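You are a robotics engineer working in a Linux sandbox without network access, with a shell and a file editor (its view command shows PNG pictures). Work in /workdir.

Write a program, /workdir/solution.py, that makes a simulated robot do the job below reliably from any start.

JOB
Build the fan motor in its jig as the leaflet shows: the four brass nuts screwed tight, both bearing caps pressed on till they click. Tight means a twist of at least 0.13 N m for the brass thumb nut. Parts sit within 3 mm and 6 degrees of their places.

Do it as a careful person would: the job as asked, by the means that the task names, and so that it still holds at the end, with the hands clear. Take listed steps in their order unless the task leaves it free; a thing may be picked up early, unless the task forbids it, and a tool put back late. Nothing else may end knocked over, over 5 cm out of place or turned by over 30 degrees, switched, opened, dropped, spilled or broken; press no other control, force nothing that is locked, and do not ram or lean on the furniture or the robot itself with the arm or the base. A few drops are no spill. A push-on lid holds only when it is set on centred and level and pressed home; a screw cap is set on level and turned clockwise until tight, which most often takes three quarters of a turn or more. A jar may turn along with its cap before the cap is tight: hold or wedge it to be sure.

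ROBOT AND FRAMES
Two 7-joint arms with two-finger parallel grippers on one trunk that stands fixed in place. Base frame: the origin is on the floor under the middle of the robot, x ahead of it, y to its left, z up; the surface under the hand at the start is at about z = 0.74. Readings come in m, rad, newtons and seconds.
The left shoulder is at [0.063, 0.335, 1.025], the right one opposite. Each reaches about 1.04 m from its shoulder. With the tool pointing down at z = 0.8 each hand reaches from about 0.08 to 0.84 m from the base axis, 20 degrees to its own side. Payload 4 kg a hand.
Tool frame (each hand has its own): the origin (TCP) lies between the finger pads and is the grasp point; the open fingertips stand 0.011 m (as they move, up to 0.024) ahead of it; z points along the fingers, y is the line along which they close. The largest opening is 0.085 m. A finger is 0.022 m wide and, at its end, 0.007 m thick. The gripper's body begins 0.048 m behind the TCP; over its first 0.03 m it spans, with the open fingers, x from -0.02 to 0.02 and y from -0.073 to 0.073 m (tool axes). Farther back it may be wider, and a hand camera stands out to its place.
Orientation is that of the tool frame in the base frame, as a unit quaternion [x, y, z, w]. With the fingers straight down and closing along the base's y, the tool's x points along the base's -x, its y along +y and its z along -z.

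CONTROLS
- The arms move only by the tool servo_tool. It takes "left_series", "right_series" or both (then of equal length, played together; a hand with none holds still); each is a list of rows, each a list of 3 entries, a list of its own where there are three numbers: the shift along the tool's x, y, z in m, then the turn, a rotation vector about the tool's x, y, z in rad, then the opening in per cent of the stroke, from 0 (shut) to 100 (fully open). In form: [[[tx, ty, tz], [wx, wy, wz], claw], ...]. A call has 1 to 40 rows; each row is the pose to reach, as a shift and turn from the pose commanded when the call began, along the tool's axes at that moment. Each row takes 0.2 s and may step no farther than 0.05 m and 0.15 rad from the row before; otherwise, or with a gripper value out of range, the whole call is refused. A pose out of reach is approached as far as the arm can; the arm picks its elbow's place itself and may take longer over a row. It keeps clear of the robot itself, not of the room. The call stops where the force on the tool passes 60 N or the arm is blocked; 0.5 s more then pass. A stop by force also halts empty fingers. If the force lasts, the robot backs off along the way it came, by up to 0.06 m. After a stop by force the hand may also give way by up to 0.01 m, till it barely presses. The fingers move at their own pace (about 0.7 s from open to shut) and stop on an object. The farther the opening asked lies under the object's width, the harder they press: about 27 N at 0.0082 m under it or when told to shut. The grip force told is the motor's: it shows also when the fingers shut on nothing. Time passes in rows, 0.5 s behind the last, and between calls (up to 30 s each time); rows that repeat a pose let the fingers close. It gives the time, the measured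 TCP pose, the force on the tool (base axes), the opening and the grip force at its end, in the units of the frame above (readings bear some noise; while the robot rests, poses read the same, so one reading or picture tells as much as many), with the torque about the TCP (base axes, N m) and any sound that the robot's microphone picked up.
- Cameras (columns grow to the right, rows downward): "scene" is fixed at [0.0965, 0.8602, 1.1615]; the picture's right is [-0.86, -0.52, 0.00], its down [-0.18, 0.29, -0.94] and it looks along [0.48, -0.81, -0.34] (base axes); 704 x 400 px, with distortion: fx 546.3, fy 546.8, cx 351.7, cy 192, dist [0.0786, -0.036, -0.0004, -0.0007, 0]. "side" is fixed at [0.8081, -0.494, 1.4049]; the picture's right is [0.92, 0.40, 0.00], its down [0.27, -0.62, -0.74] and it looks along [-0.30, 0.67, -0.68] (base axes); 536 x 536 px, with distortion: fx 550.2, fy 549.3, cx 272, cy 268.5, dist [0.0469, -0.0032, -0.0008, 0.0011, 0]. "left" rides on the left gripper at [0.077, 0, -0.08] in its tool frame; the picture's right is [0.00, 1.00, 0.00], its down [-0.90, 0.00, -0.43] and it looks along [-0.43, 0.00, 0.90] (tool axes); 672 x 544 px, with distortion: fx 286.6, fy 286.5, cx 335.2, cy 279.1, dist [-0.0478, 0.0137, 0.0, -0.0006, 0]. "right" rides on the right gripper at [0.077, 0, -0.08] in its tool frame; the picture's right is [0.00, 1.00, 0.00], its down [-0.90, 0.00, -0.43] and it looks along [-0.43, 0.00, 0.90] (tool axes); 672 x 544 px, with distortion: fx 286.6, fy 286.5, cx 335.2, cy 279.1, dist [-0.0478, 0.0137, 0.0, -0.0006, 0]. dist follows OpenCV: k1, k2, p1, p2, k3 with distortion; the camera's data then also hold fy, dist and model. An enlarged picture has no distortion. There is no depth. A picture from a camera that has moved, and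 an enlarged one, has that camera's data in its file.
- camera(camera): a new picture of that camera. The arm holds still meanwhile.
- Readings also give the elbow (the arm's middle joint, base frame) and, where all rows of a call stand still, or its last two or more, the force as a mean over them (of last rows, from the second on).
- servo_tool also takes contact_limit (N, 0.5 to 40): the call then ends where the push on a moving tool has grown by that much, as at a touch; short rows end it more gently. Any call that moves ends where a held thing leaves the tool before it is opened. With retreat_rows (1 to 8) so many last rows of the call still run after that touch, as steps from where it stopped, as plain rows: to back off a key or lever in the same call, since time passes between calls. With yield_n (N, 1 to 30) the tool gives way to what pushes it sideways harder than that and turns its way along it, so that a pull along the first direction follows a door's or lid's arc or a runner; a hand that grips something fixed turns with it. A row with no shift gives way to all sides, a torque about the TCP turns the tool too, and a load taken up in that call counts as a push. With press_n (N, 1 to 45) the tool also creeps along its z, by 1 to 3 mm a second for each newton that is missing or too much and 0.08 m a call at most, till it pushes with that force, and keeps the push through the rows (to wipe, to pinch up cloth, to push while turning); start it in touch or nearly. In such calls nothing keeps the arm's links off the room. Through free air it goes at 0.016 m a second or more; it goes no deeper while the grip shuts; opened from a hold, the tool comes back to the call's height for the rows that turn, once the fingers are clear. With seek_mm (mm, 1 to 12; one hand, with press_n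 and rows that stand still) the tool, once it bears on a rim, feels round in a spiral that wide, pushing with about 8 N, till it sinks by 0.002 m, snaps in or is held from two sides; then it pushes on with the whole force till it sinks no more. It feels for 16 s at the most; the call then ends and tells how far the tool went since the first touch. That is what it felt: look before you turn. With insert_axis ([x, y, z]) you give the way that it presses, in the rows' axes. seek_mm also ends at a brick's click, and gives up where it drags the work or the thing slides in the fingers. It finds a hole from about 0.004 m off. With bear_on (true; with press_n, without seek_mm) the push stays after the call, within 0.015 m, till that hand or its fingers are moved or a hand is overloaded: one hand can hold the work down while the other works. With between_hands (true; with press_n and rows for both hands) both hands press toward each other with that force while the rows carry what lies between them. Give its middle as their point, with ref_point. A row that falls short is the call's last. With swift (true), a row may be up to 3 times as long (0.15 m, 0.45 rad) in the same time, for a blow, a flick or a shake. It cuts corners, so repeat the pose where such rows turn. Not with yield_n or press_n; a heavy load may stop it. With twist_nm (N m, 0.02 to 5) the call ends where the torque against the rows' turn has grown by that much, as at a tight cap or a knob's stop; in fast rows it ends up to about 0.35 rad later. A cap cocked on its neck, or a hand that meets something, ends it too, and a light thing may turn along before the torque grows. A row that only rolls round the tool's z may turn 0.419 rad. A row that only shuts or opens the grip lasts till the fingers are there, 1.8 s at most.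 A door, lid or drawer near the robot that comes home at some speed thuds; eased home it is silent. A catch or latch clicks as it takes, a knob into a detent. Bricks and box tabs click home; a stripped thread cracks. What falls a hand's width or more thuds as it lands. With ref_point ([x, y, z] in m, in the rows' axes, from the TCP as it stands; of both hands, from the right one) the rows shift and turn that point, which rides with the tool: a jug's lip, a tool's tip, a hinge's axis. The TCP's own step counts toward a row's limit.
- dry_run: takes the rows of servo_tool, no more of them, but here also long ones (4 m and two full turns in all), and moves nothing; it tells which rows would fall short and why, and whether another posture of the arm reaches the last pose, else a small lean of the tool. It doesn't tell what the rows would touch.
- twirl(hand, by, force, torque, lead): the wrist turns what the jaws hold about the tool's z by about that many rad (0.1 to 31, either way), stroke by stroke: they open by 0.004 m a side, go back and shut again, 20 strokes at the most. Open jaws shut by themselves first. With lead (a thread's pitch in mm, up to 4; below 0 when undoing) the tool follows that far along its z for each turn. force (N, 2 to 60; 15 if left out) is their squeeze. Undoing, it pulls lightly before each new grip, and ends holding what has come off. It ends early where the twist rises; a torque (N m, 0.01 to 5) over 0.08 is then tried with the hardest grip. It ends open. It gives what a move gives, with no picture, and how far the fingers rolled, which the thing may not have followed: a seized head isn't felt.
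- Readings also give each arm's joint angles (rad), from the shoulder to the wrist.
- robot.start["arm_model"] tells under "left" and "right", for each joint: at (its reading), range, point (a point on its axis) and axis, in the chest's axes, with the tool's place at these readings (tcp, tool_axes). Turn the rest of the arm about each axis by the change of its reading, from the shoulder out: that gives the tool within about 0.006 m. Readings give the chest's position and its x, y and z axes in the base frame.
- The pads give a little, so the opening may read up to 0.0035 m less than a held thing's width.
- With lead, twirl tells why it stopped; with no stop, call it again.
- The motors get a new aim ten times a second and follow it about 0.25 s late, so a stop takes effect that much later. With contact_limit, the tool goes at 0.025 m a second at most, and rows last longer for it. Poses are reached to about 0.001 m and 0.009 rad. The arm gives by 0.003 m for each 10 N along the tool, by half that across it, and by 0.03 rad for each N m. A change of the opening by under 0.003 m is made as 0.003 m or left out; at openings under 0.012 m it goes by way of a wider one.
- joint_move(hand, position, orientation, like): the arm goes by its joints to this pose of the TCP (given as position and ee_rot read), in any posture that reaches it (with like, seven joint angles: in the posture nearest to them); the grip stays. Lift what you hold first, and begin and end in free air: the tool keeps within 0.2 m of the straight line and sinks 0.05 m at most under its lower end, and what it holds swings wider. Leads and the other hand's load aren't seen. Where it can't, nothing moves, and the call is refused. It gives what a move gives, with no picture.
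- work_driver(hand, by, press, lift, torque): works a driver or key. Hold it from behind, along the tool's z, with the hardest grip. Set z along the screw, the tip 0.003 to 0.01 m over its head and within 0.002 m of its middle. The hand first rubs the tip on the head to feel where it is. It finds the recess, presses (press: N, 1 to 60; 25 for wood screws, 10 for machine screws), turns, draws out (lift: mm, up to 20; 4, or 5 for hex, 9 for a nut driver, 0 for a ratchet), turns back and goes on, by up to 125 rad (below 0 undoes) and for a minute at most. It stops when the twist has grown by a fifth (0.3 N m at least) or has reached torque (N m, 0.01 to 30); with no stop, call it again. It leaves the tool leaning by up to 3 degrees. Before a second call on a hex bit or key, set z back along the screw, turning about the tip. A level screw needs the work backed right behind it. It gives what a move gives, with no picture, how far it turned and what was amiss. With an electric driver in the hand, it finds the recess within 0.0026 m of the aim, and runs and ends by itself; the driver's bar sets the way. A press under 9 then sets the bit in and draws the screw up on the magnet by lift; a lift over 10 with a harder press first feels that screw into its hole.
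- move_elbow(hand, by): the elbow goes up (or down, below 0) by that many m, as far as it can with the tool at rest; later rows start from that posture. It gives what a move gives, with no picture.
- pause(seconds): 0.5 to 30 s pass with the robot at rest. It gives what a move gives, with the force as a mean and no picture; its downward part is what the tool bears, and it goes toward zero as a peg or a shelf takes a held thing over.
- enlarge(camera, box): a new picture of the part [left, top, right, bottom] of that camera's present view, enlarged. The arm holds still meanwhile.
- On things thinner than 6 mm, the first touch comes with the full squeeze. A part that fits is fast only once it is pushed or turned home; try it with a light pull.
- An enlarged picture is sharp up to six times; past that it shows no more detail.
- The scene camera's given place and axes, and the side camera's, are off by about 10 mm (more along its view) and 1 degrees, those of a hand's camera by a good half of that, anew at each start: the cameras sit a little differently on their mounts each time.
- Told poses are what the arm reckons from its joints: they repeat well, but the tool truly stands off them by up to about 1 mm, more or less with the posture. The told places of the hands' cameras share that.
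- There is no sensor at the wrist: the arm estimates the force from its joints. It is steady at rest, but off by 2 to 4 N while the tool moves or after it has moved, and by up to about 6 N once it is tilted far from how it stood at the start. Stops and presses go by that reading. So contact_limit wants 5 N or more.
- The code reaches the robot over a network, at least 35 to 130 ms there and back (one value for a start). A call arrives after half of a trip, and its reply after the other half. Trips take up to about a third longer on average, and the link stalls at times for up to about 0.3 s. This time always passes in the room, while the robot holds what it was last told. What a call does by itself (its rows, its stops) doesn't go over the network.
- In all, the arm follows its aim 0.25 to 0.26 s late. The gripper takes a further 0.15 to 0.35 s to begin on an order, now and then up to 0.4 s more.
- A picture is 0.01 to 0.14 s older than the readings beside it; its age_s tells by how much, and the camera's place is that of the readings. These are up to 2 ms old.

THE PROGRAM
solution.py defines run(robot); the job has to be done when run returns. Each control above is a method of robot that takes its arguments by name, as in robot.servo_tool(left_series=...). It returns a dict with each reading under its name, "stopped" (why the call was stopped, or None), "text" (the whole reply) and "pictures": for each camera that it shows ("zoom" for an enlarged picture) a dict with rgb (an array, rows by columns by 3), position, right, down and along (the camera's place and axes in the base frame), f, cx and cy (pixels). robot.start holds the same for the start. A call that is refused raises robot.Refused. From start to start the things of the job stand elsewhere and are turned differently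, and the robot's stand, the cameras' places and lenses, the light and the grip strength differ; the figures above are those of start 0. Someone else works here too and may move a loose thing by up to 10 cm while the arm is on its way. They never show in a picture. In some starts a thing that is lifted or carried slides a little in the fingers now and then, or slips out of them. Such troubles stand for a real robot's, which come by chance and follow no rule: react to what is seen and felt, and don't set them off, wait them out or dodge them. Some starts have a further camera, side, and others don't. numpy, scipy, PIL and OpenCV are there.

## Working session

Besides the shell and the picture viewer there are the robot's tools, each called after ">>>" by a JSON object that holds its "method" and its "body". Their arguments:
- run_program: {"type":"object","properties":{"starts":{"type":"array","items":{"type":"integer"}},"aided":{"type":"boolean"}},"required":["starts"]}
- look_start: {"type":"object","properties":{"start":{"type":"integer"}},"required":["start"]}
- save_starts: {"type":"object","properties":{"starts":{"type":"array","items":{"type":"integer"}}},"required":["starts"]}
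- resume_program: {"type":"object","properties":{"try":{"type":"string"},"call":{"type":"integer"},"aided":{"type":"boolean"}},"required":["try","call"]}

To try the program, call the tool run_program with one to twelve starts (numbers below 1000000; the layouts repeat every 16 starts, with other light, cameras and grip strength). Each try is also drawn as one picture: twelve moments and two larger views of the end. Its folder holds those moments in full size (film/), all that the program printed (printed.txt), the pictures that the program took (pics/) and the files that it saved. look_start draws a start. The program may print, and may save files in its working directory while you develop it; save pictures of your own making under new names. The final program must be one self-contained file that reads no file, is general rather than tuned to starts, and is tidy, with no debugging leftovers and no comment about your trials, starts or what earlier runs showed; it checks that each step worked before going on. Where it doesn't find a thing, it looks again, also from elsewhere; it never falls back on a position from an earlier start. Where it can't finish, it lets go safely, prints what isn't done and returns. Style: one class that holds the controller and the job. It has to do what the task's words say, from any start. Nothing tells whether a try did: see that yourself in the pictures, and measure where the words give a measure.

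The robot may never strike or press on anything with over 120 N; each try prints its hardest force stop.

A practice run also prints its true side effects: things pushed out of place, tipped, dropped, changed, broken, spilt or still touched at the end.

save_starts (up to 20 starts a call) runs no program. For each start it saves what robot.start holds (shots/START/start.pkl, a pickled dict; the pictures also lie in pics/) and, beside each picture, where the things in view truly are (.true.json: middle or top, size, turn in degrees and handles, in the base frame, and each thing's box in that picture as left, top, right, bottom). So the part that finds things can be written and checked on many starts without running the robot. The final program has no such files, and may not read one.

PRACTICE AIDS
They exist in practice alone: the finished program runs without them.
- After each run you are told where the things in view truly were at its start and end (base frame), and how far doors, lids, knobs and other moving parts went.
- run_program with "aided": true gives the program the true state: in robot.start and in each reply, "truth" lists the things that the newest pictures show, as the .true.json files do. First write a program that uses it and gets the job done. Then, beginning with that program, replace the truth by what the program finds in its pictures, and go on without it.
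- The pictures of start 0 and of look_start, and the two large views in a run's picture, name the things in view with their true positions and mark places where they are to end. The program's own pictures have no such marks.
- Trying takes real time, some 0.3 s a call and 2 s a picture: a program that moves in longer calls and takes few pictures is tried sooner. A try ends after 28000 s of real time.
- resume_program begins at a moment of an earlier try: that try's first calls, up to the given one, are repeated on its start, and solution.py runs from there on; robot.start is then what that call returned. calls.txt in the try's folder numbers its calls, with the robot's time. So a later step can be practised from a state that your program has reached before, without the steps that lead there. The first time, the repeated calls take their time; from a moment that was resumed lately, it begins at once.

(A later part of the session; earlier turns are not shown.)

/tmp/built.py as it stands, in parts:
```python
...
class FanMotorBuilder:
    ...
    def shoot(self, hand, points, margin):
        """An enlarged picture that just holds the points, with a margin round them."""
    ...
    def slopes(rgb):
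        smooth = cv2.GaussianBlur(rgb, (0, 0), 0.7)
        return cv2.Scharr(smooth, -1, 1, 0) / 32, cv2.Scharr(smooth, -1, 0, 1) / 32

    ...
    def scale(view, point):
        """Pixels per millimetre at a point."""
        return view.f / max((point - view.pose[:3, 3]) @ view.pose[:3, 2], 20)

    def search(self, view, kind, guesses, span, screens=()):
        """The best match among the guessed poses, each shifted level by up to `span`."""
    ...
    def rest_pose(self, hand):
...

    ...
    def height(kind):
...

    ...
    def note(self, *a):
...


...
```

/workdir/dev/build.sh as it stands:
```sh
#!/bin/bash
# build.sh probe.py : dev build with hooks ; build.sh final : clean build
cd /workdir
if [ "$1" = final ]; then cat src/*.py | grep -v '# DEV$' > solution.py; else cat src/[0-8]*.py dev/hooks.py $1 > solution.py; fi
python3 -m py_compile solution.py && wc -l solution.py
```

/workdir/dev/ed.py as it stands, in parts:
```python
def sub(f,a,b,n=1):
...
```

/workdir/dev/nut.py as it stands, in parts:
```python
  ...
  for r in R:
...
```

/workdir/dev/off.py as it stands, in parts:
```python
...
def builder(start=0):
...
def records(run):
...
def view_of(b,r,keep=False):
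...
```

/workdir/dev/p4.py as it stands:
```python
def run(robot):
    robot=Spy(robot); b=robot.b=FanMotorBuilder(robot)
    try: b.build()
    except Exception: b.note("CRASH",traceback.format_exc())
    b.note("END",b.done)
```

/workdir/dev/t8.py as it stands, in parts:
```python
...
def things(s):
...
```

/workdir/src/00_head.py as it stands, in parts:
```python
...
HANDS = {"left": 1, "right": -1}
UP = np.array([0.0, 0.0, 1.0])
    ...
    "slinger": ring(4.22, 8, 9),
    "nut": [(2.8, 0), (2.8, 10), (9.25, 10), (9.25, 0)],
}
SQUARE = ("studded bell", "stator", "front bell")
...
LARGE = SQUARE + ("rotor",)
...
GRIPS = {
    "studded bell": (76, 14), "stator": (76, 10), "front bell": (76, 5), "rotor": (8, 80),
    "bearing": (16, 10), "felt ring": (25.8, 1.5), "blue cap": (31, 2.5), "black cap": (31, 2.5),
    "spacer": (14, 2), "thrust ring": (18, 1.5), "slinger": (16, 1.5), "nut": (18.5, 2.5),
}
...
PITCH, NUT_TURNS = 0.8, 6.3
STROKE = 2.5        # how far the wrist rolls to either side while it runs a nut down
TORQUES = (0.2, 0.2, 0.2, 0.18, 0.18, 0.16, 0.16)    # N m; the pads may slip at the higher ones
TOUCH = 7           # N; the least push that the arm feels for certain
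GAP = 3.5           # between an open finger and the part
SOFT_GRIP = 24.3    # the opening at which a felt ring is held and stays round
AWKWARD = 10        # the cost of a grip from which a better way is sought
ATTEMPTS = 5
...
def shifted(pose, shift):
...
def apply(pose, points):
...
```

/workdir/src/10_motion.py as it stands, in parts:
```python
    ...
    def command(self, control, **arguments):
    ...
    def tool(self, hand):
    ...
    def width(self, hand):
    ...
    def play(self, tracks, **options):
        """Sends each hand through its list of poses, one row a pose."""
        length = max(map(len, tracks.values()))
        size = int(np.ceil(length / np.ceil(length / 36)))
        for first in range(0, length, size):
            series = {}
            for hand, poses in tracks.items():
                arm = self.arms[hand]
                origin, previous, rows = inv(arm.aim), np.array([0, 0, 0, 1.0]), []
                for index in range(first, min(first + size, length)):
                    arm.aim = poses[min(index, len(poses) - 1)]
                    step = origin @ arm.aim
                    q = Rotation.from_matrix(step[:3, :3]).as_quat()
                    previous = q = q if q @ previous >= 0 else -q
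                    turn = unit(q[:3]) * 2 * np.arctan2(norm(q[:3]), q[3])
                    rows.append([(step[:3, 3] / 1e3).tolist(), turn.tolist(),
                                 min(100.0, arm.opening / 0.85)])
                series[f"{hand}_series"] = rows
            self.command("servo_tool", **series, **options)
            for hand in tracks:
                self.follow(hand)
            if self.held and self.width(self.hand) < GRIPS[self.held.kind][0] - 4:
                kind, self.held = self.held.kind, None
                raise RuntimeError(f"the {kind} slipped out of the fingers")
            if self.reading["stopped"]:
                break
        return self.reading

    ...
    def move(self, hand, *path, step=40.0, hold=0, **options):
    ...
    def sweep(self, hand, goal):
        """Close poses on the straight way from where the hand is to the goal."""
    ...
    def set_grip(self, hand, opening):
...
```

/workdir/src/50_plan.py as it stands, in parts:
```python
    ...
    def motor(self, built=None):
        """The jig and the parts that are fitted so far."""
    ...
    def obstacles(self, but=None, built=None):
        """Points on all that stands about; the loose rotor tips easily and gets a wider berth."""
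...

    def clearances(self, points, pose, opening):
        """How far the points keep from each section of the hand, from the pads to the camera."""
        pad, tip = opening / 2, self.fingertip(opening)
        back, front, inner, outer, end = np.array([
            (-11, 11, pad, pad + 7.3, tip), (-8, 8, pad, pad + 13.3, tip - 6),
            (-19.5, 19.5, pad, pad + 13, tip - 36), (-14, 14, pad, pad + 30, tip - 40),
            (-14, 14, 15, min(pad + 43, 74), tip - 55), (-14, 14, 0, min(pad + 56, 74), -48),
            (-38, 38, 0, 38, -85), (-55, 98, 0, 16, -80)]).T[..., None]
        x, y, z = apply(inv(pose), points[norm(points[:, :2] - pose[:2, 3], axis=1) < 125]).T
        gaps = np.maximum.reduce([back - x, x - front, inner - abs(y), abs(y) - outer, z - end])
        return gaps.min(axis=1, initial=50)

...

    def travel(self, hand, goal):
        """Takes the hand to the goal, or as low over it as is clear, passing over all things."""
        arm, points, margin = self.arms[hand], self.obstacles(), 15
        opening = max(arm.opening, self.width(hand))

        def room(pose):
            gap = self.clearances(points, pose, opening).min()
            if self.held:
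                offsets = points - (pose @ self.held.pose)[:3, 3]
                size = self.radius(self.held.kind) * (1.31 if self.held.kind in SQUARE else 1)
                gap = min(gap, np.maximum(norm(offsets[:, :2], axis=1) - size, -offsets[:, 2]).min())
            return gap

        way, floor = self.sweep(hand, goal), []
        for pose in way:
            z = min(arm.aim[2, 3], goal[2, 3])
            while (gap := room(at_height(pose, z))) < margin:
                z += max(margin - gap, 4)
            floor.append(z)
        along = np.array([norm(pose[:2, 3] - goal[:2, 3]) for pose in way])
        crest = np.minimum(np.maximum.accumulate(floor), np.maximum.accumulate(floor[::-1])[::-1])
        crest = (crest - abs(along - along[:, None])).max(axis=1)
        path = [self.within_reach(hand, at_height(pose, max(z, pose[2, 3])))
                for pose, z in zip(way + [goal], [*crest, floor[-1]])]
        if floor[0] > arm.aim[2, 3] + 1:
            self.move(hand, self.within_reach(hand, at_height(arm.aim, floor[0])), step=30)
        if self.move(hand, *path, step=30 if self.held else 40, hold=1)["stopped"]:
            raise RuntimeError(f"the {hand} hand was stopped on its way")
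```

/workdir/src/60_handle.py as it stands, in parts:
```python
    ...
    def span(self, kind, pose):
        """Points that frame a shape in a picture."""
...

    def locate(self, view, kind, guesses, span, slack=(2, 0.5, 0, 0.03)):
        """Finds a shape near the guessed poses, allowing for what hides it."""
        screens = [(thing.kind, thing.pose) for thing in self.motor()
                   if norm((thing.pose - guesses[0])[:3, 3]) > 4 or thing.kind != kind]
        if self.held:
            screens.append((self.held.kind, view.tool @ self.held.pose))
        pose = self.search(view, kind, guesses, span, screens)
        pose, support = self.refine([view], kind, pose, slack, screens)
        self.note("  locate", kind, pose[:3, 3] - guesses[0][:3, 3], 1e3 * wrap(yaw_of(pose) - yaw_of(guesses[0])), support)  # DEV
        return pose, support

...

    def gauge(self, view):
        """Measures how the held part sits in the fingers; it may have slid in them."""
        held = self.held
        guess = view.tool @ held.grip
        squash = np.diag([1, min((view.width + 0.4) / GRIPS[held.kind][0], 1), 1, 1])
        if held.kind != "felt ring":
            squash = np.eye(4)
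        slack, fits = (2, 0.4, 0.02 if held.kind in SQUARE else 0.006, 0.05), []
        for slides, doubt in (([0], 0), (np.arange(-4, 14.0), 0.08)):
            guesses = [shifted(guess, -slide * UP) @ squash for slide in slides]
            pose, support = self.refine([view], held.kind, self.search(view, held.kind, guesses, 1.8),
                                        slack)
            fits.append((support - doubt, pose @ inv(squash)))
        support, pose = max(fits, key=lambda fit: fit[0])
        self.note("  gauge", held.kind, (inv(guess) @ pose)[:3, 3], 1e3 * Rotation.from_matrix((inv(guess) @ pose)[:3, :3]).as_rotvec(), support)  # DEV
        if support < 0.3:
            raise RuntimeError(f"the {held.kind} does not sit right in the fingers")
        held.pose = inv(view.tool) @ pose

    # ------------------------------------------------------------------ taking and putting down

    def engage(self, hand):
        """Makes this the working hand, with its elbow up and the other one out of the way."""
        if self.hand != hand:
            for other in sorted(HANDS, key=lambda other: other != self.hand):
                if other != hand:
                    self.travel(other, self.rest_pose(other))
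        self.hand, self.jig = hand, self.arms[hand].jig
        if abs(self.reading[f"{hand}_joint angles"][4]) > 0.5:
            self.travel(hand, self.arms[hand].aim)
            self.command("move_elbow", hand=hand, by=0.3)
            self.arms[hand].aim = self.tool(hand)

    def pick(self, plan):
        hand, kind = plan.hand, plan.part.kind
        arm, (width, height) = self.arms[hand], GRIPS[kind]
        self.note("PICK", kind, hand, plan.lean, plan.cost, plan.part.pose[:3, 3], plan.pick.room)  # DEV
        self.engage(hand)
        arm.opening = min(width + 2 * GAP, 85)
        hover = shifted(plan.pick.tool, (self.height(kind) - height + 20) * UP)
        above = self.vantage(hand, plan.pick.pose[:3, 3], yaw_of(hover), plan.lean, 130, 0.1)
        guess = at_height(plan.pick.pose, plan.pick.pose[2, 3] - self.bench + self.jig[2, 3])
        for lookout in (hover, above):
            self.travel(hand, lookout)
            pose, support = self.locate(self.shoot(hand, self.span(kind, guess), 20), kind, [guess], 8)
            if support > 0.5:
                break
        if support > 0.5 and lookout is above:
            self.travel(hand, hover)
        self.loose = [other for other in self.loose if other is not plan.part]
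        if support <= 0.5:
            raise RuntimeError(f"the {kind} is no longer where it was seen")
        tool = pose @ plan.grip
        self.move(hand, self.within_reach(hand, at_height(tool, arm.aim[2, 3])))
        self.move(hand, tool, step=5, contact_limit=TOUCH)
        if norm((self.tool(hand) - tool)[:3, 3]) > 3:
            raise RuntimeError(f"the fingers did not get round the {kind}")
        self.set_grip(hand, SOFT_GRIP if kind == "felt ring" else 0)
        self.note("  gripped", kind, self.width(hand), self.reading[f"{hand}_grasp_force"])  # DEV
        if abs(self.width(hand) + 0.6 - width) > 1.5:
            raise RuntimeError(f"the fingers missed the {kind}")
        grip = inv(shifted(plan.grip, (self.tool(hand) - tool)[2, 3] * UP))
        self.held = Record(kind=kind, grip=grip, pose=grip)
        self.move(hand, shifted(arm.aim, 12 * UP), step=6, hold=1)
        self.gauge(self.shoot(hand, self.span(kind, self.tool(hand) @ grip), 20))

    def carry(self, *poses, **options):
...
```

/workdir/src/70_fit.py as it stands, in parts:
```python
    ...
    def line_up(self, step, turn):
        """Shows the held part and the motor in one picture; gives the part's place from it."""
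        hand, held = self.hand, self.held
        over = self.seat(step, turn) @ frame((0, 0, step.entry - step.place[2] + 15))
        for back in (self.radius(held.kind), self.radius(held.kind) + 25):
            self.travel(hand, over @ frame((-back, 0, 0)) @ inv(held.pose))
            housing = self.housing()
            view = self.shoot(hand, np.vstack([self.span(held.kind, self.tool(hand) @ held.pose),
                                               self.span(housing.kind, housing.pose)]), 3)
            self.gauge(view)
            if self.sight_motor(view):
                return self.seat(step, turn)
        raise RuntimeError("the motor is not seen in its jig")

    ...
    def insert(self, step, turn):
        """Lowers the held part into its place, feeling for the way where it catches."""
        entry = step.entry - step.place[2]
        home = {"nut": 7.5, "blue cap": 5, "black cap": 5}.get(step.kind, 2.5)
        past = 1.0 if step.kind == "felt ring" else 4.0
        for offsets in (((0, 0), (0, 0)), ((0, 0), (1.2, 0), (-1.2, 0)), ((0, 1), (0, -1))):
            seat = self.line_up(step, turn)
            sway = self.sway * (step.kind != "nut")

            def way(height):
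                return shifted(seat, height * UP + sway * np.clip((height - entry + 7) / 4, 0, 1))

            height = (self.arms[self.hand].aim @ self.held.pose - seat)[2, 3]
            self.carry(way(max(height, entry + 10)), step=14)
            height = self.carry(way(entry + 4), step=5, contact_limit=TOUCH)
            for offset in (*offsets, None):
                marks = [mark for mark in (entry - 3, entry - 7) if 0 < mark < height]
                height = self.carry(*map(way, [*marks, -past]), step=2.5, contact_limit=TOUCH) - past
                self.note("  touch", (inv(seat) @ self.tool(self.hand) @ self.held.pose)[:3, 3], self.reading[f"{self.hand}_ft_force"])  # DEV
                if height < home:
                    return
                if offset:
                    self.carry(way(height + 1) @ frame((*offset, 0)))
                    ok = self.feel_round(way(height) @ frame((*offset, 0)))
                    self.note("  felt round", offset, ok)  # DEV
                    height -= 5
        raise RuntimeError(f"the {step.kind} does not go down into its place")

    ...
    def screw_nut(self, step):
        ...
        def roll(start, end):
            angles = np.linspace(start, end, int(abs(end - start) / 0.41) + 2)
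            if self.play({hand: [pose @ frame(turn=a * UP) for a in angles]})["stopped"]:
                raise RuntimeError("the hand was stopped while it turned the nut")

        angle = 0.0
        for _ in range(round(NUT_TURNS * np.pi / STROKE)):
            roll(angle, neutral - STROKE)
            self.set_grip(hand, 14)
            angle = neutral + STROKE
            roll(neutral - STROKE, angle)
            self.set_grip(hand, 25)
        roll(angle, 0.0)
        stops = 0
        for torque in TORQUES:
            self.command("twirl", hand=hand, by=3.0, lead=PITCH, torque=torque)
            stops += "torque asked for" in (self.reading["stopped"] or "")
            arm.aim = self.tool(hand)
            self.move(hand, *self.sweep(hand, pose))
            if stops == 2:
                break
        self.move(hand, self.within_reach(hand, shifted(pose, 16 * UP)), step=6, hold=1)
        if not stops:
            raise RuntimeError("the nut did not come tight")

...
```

View /workdir/runs/015_start16/film.png

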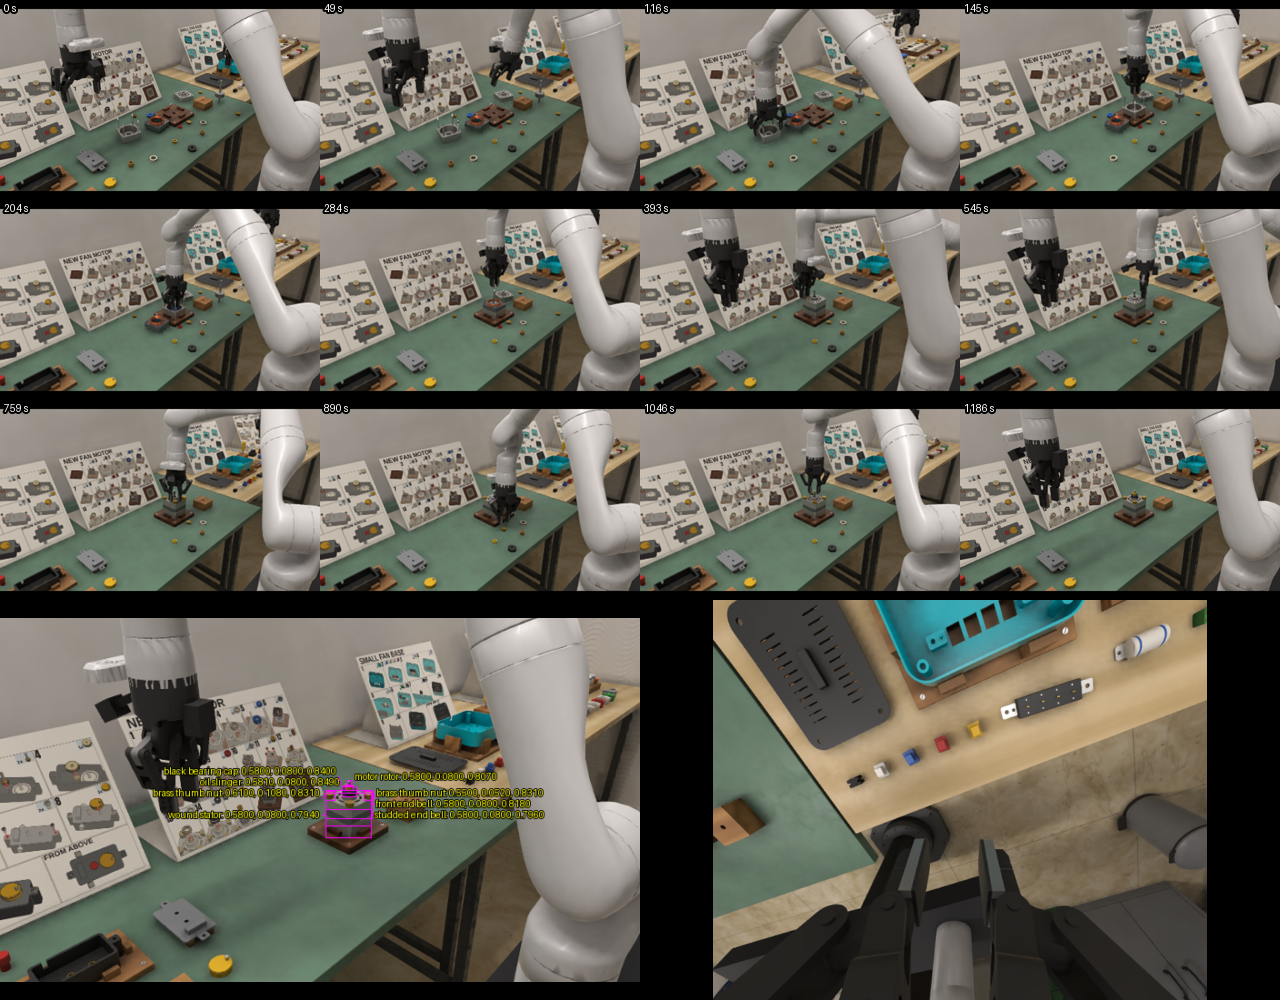

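```bash
cd /workdir/dev && python3 - <<'E'
from ed import sub
h='src/00_head.py'
sub(h,'"nut": [(2.8, 0), (2.8, 10), (9.25, 10), (9.25, 0)]','"nut": [(2.8, 0), (2.8, 10), (9, 10), (9, 0)]')
sub(h,'"nut": (18.5, 2.5)','"nut": (18, 2.5)')
sub(h,'''TORQUES = (0.2, 0.2, 0.2, 0.18, 0.18, 0.16, 0.16)    # N m; the pads may slip at the higher ones
''','''TORQUES = (0.2, 0.2, 0.17, 0.17, 0.15, 0.15, 0.15)    # N m; weak fingers slip at the higher ones
''')
sub(h,'''SOFT_GRIP = 24.3    # the opening at which a felt ring is held and stays round
''','''FELT_FIRM, FELT_ROUND = 21.2, 24.5    # openings that hold a felt ring safely, and that keep it round
''')
f='src/50_plan.py'
sub(f,'def clearances(self, points, pose, opening):','def clearances(self, points, pose, opening, hollow=True):')
sub(f,'''        gaps = np.maximum.reduce([back - x, x - front, inner - abs(y), abs(y) - outer, z - end])
        return gaps.min(axis=1, initial=50)''','''        gaps = [back - x, x - front, hollow * inner - abs(y), abs(y) - outer, z - end]
        return np.maximum.reduce(gaps).min(axis=1, initial=50)''')
sub(f,'''    def travel(self, hand, goal):
        """Takes the hand to the goal, or as low over it as is clear, passing over all things."""
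        arm, points, margin = self.arms[hand], self.obstacles(), 15
        opening = max(arm.opening, self.width(hand))

        def room(pose):
            gap = self.clearances(points, pose, opening).min()
''','''    def travel(self, hand, goal, opening=None):
        """Takes the hand to the goal, or as low over it as is clear, passing over all things.

        The fingers go to a new opening only once they have risen clear.
        """
        arm, points, margin = self.arms[hand], self.obstacles(), 15
        widths = {self.width(hand), opening or self.width(hand)}

        def room(pose):
            gap = min(self.clearances(points, pose, width, hollow=False).min() for width in widths)
''')
sub(f,'''        if self.move(hand, *path''','''        arm.opening = opening or arm.opening
        if self.move(hand, *path''')
f='src/60_handle.py'
s=open('/workdir/'+f).read()
a=s.index("    def gauge"); b=s.index("    # ------------------------------------------------------------------ taking")
s=s[:a]+'''    def gauge(self, view, play):
        """Measures how the held part sits in the fingers; gives how far it has slid down.

        For a small part a slide looks much like a level shift, so only shifts up to `play` count
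        as such.
        """
        held = self.held
        guess, squash = view.tool @ held.pose, np.eye(4)
        if held.kind == "felt ring":
            squeeze = max(1 - (view.width + 0.4) / GRIPS[held.kind][0], 0)
            squash = np.diag([1 + 0.5 * squeeze, 1 - squeeze, 1, 1])
        slides = sorted(np.arange(-6, 15, 1.5), key=abs)
        tilt = {"rotor": 0.006}.get(held.kind, 0.02 * (held.kind in SQUARE))
        pose, support = self.locate(view, held.kind, [shifted(guess, -d * UP) @ squash for d in slides],
                                    1.3, (2, 1.5, tilt, 0.05), screens=())
        if support < 0.45:
            raise RuntimeError(f"the {held.kind} does not sit right in the fingers")
        pose = pose @ inv(squash)
        shift = (pose - guess)[:3, 3]
        if held.kind not in LARGE:
            ray, ahead = apply(pose, 0.8 * self.height(held.kind) * UP) - view.pose[:3, 3], guess[:3, 0]
            shift = shift - ray * shift[2] / ray[2]
            if abs(shift @ ahead) > play:
                shift = shift - ray * (shift @ ahead) / (ray @ ahead)
            pose = shifted(guess, shift)
        self.note("  gauge", held.kind, (inv(guess) @ pose)[:3, 3], 1e3 * Rotation.from_matrix((inv(guess) @ pose)[:3, :3]).as_rotvec(), support)  # DEV
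        held.pose = inv(view.tool) @ pose
        return -shift[2]

'''+s[b:]
a=s.index("    def locate"); b=s.index("        pose = self.search(view, kind, guesses")
s=s[:a]+'''    def coarser(self, view, factor):
        rgb = cv2.resize(view.rgb, None, fx=factor, fy=factor, interpolation=cv2.INTER_AREA)
        return Record(**{**vars(view), "rgb": rgb, "slopes": self.slopes(rgb), "f": view.f * factor,
                         "centre": (view.centre + 0.5) * factor - 0.5})

    def locate(self, view, kind, guesses, span, slack=(2, 0.5, 0, 0.03), screens=None):
        """Finds a shape near the guessed poses, allowing for what hides it."""
        if screens is None:
            screens = [(thing.kind, thing.pose) for thing in self.motor()
                       if norm((thing.pose - guesses[0])[:3, 3]) > 4 or thing.kind != kind]
            if self.held:
                screens.append((self.held.kind, view.tool @ self.held.pose))
        if kind == "nut":   # its knurl has to blur into a plain rim
            view = self.coarser(view, min(1.5 / self.scale(view, guesses[0][:3, 3]), 1))
'''+s[b:]
open('/workdir/'+f,'w').write(s)
sub(f,'''        if self.hand != hand:
            for other in sorted(HANDS, key=lambda other: other != self.hand):
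                if other != hand:
                    self.travel(other, self.rest_pose(other))
''','''        if self.hand != hand:
            other, = set(HANDS) - {hand}
            self.travel(other, self.rest_pose(other))
''')
sub(f,'''        arm.opening = min(width + 2 * GAP, 85)
''','')
sub(f,'self.travel(hand, lookout)','self.travel(hand, lookout, opening=width + 2 * GAP)')
sub(f,'SOFT_GRIP if kind','FELT_FIRM if kind')
sub(f,'''        if abs(self.width(hand) + 0.6 - width) > 1.5:''','''        if kind != "felt ring" and abs(self.width(hand) + 0.4 - width) > 1.2:''')
sub(f,'''        self.held = Record(kind=kind, grip=grip, pose=grip)''','''        self.held = Record(kind=kind, pose=grip, width=self.width(hand))''')
sub(f,'''        self.gauge(self.shoot(hand, self.span(kind, self.tool(hand) @ grip), 20))
''','''        if self.gauge(self.shoot(hand, self.span(kind, self.tool(hand) @ grip), 20), 1.6) > 2.5:
            raise RuntimeError(f"the {kind} slid in the fingers as it was lifted")
''')
sub('src/10_motion.py','GRIPS[self.held.kind][0] - 4','self.held.width - 3')
f='src/70_fit.py'
sub(f,'self.gauge(view)','self.gauge(view, 0.8)')
sub(f,'''            for offset in (*offsets, None):''','''            if step.kind == "felt ring":
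                self.set_grip(self.hand, FELT_ROUND)
                self.note("  relaxed", self.width(self.hand), self.reading[f"{self.hand}_grasp_force"])  # DEV
            for offset in (*offsets, None):''')
sub(f,'"nut": 7.5','"nut": 6.8')
sub(f,'''            self.set_grip(hand, 14)
''','''            self.set_grip(hand, 14)
            if self.width(hand) < 16:
                raise RuntimeError("the nut has left its stud")
''')
sub(f,'by=3.0','by=1.5')
sub(f,'''        stops = 0
        for torque in TORQUES:
            self.command("twirl", hand=hand, by=1.5, lead=PITCH, torque=torque)
            stops += "torque asked for" in (self.reading["stopped"] or "")
            arm.aim = self.tool(hand)
            self.move(hand, *self.sweep(hand, pose))
            if stops == 2:
                break
''','''        for count, torque in enumerate(TORQUES):
            self.command("twirl", hand=hand, by=1.5 * max(count - 1, 1), lead=PITCH, torque=torque)
            tight = "torque asked for" in (self.reading["stopped"] or "")
            arm.aim, arm.opening = self.tool(hand), self.width(hand)
            self.move(hand, *self.sweep(hand, pose))
            if tight and count:
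                break
''')
sub(f,'if not stops:','if not tight:')
E
cd .. && cat > dev/t15.py <<'E'
# replay gauge / pick locate on recorded pictures
from off import *
for run in sys.argv[2:]:
    R=records('runs/'+run); b=builder(int(run.split('start')[1])); print(run); keep=None
    for r in R:
        if r['name']!='enlarge' or not r['state']['held'] or sys.argv[1] not in r['state']['held'].kind: continue
        v=view_of(b,r); b.robot.n=r['n']; first='pick' in r['stack']; out=[]; b.note=lambda *a: out.append(a)
        if not first: b.held.pose=keep
        try: b.gauge(v,1.6 if first else 0.8); print(r['n'],out[-1][2],'%.2f'%out[-1][4],end=' | ' if first else '\n')
        except RuntimeError as e: print(r['n'],e,out[-1][-1])
        keep=b.held.pose
E
python3 dev/t15.py nut 015_start24 015_start23 015_start16 015_start19;  python3 dev/t15.py felt 015_start20 015_start16 015_start19
```

```text
015_start24
229 [ 0.37  0.29 -0.  ] 0.89 | 231 [ 0.07  0.05 -0.  ] 0.62
291 [-0.77  0.34  0.  ] 0.86 | 293 [ 0.06  0.2  -0.  ] 0.79
356 [-0.24  0.29  0.  ] 0.86 | 358 [ 0.06 -0.02 -0.  ] 0.87
512 [-0.09  0.25  0.  ] 0.94 | 514 [0.03 0.06 0.  ] 0.86
526 [-0.11  0.06 -0.  ] 0.80
015_start23
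229 [-0.69 -0.39  0.  ] 0.87 | 231 [ 0.04  0.13 -0.  ] 0.83
289 [ 1.01 -0.32  0.  ] 0.91 | 292 [ 0.1   0.03 -0.  ] 0.80
406 [-0.18 -0.35 -0.  ] 0.84 | 409 [ 0.04  0.11 -0.  ] 0.76
469 [-0.11 -0.34  0.  ] 0.88 | 472 [ 0.01  0.11 -0.  ] 0.87
015_start16
214 [ 0.06 -0.64  0.  ] 0.90 | 217 [ 0.    0.04 -0.  ] 0.71
269 [-0.34 -0.64  0.  ] 0.87 | 271 [ 0.13 -0.   -0.  ] 0.72
327 [-1.05 -0.46  0.  ] 0.92 | 330 [ 0.09 -0.01  0.  ] 0.89
406 [-0.15 -0.43  0.  ] 0.92 | 408 [ 0.03 -0.01  0.  ] 0.80
015_start19
219 [-0.36 -0.07  0.  ] 0.90 | 222 [ 0.12 -0.03  0.  ] 0.78
275 [-0.13 -0.63 -0.  ] 0.85 | 278 [0.04 0.06 0.  ] 0.75
335 [-0.12 -0.64 -0.  ] 0.89 | 337 [ 0.16 -0.01 -0.  ] 0.66
389 [-0.24 -0.63 -0.  ] 0.86 | 391 [ 0.01 -0.01  0.  ] 0.73
015_start20
91 [ 0.41 -0.42  0.  ] 0.60 | 93 the felt ring does not sit right in the fingers 0.2966666666666667
175 [-0.15 -0.42 -0.  ] 0.75 | 178 [-0.02 -0.05 -0.  ] 0.79
015_start16
89 [-0.39 -0.41 -0.  ] 0.69 | 91 [0.03 0.01 0.  ] 0.81
480 [-0.68 -0.54  0.  ] 0.66 | 482 [ 0.25 -0.03  0.  ] 0.75
015_start19
99 [-0.55 -0.01  0.  ] 0.79 | 101 [ 0.04 -0.03  0.  ] 0.82
463 [-0.12  0.01  0.  ] 0.81 | 466 [ 0.01 -0.01  0.  ] 0.78
```

```bash
cd /workdir && dev/build.sh dev/p4.py
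```

```text
1338 solution.py
```

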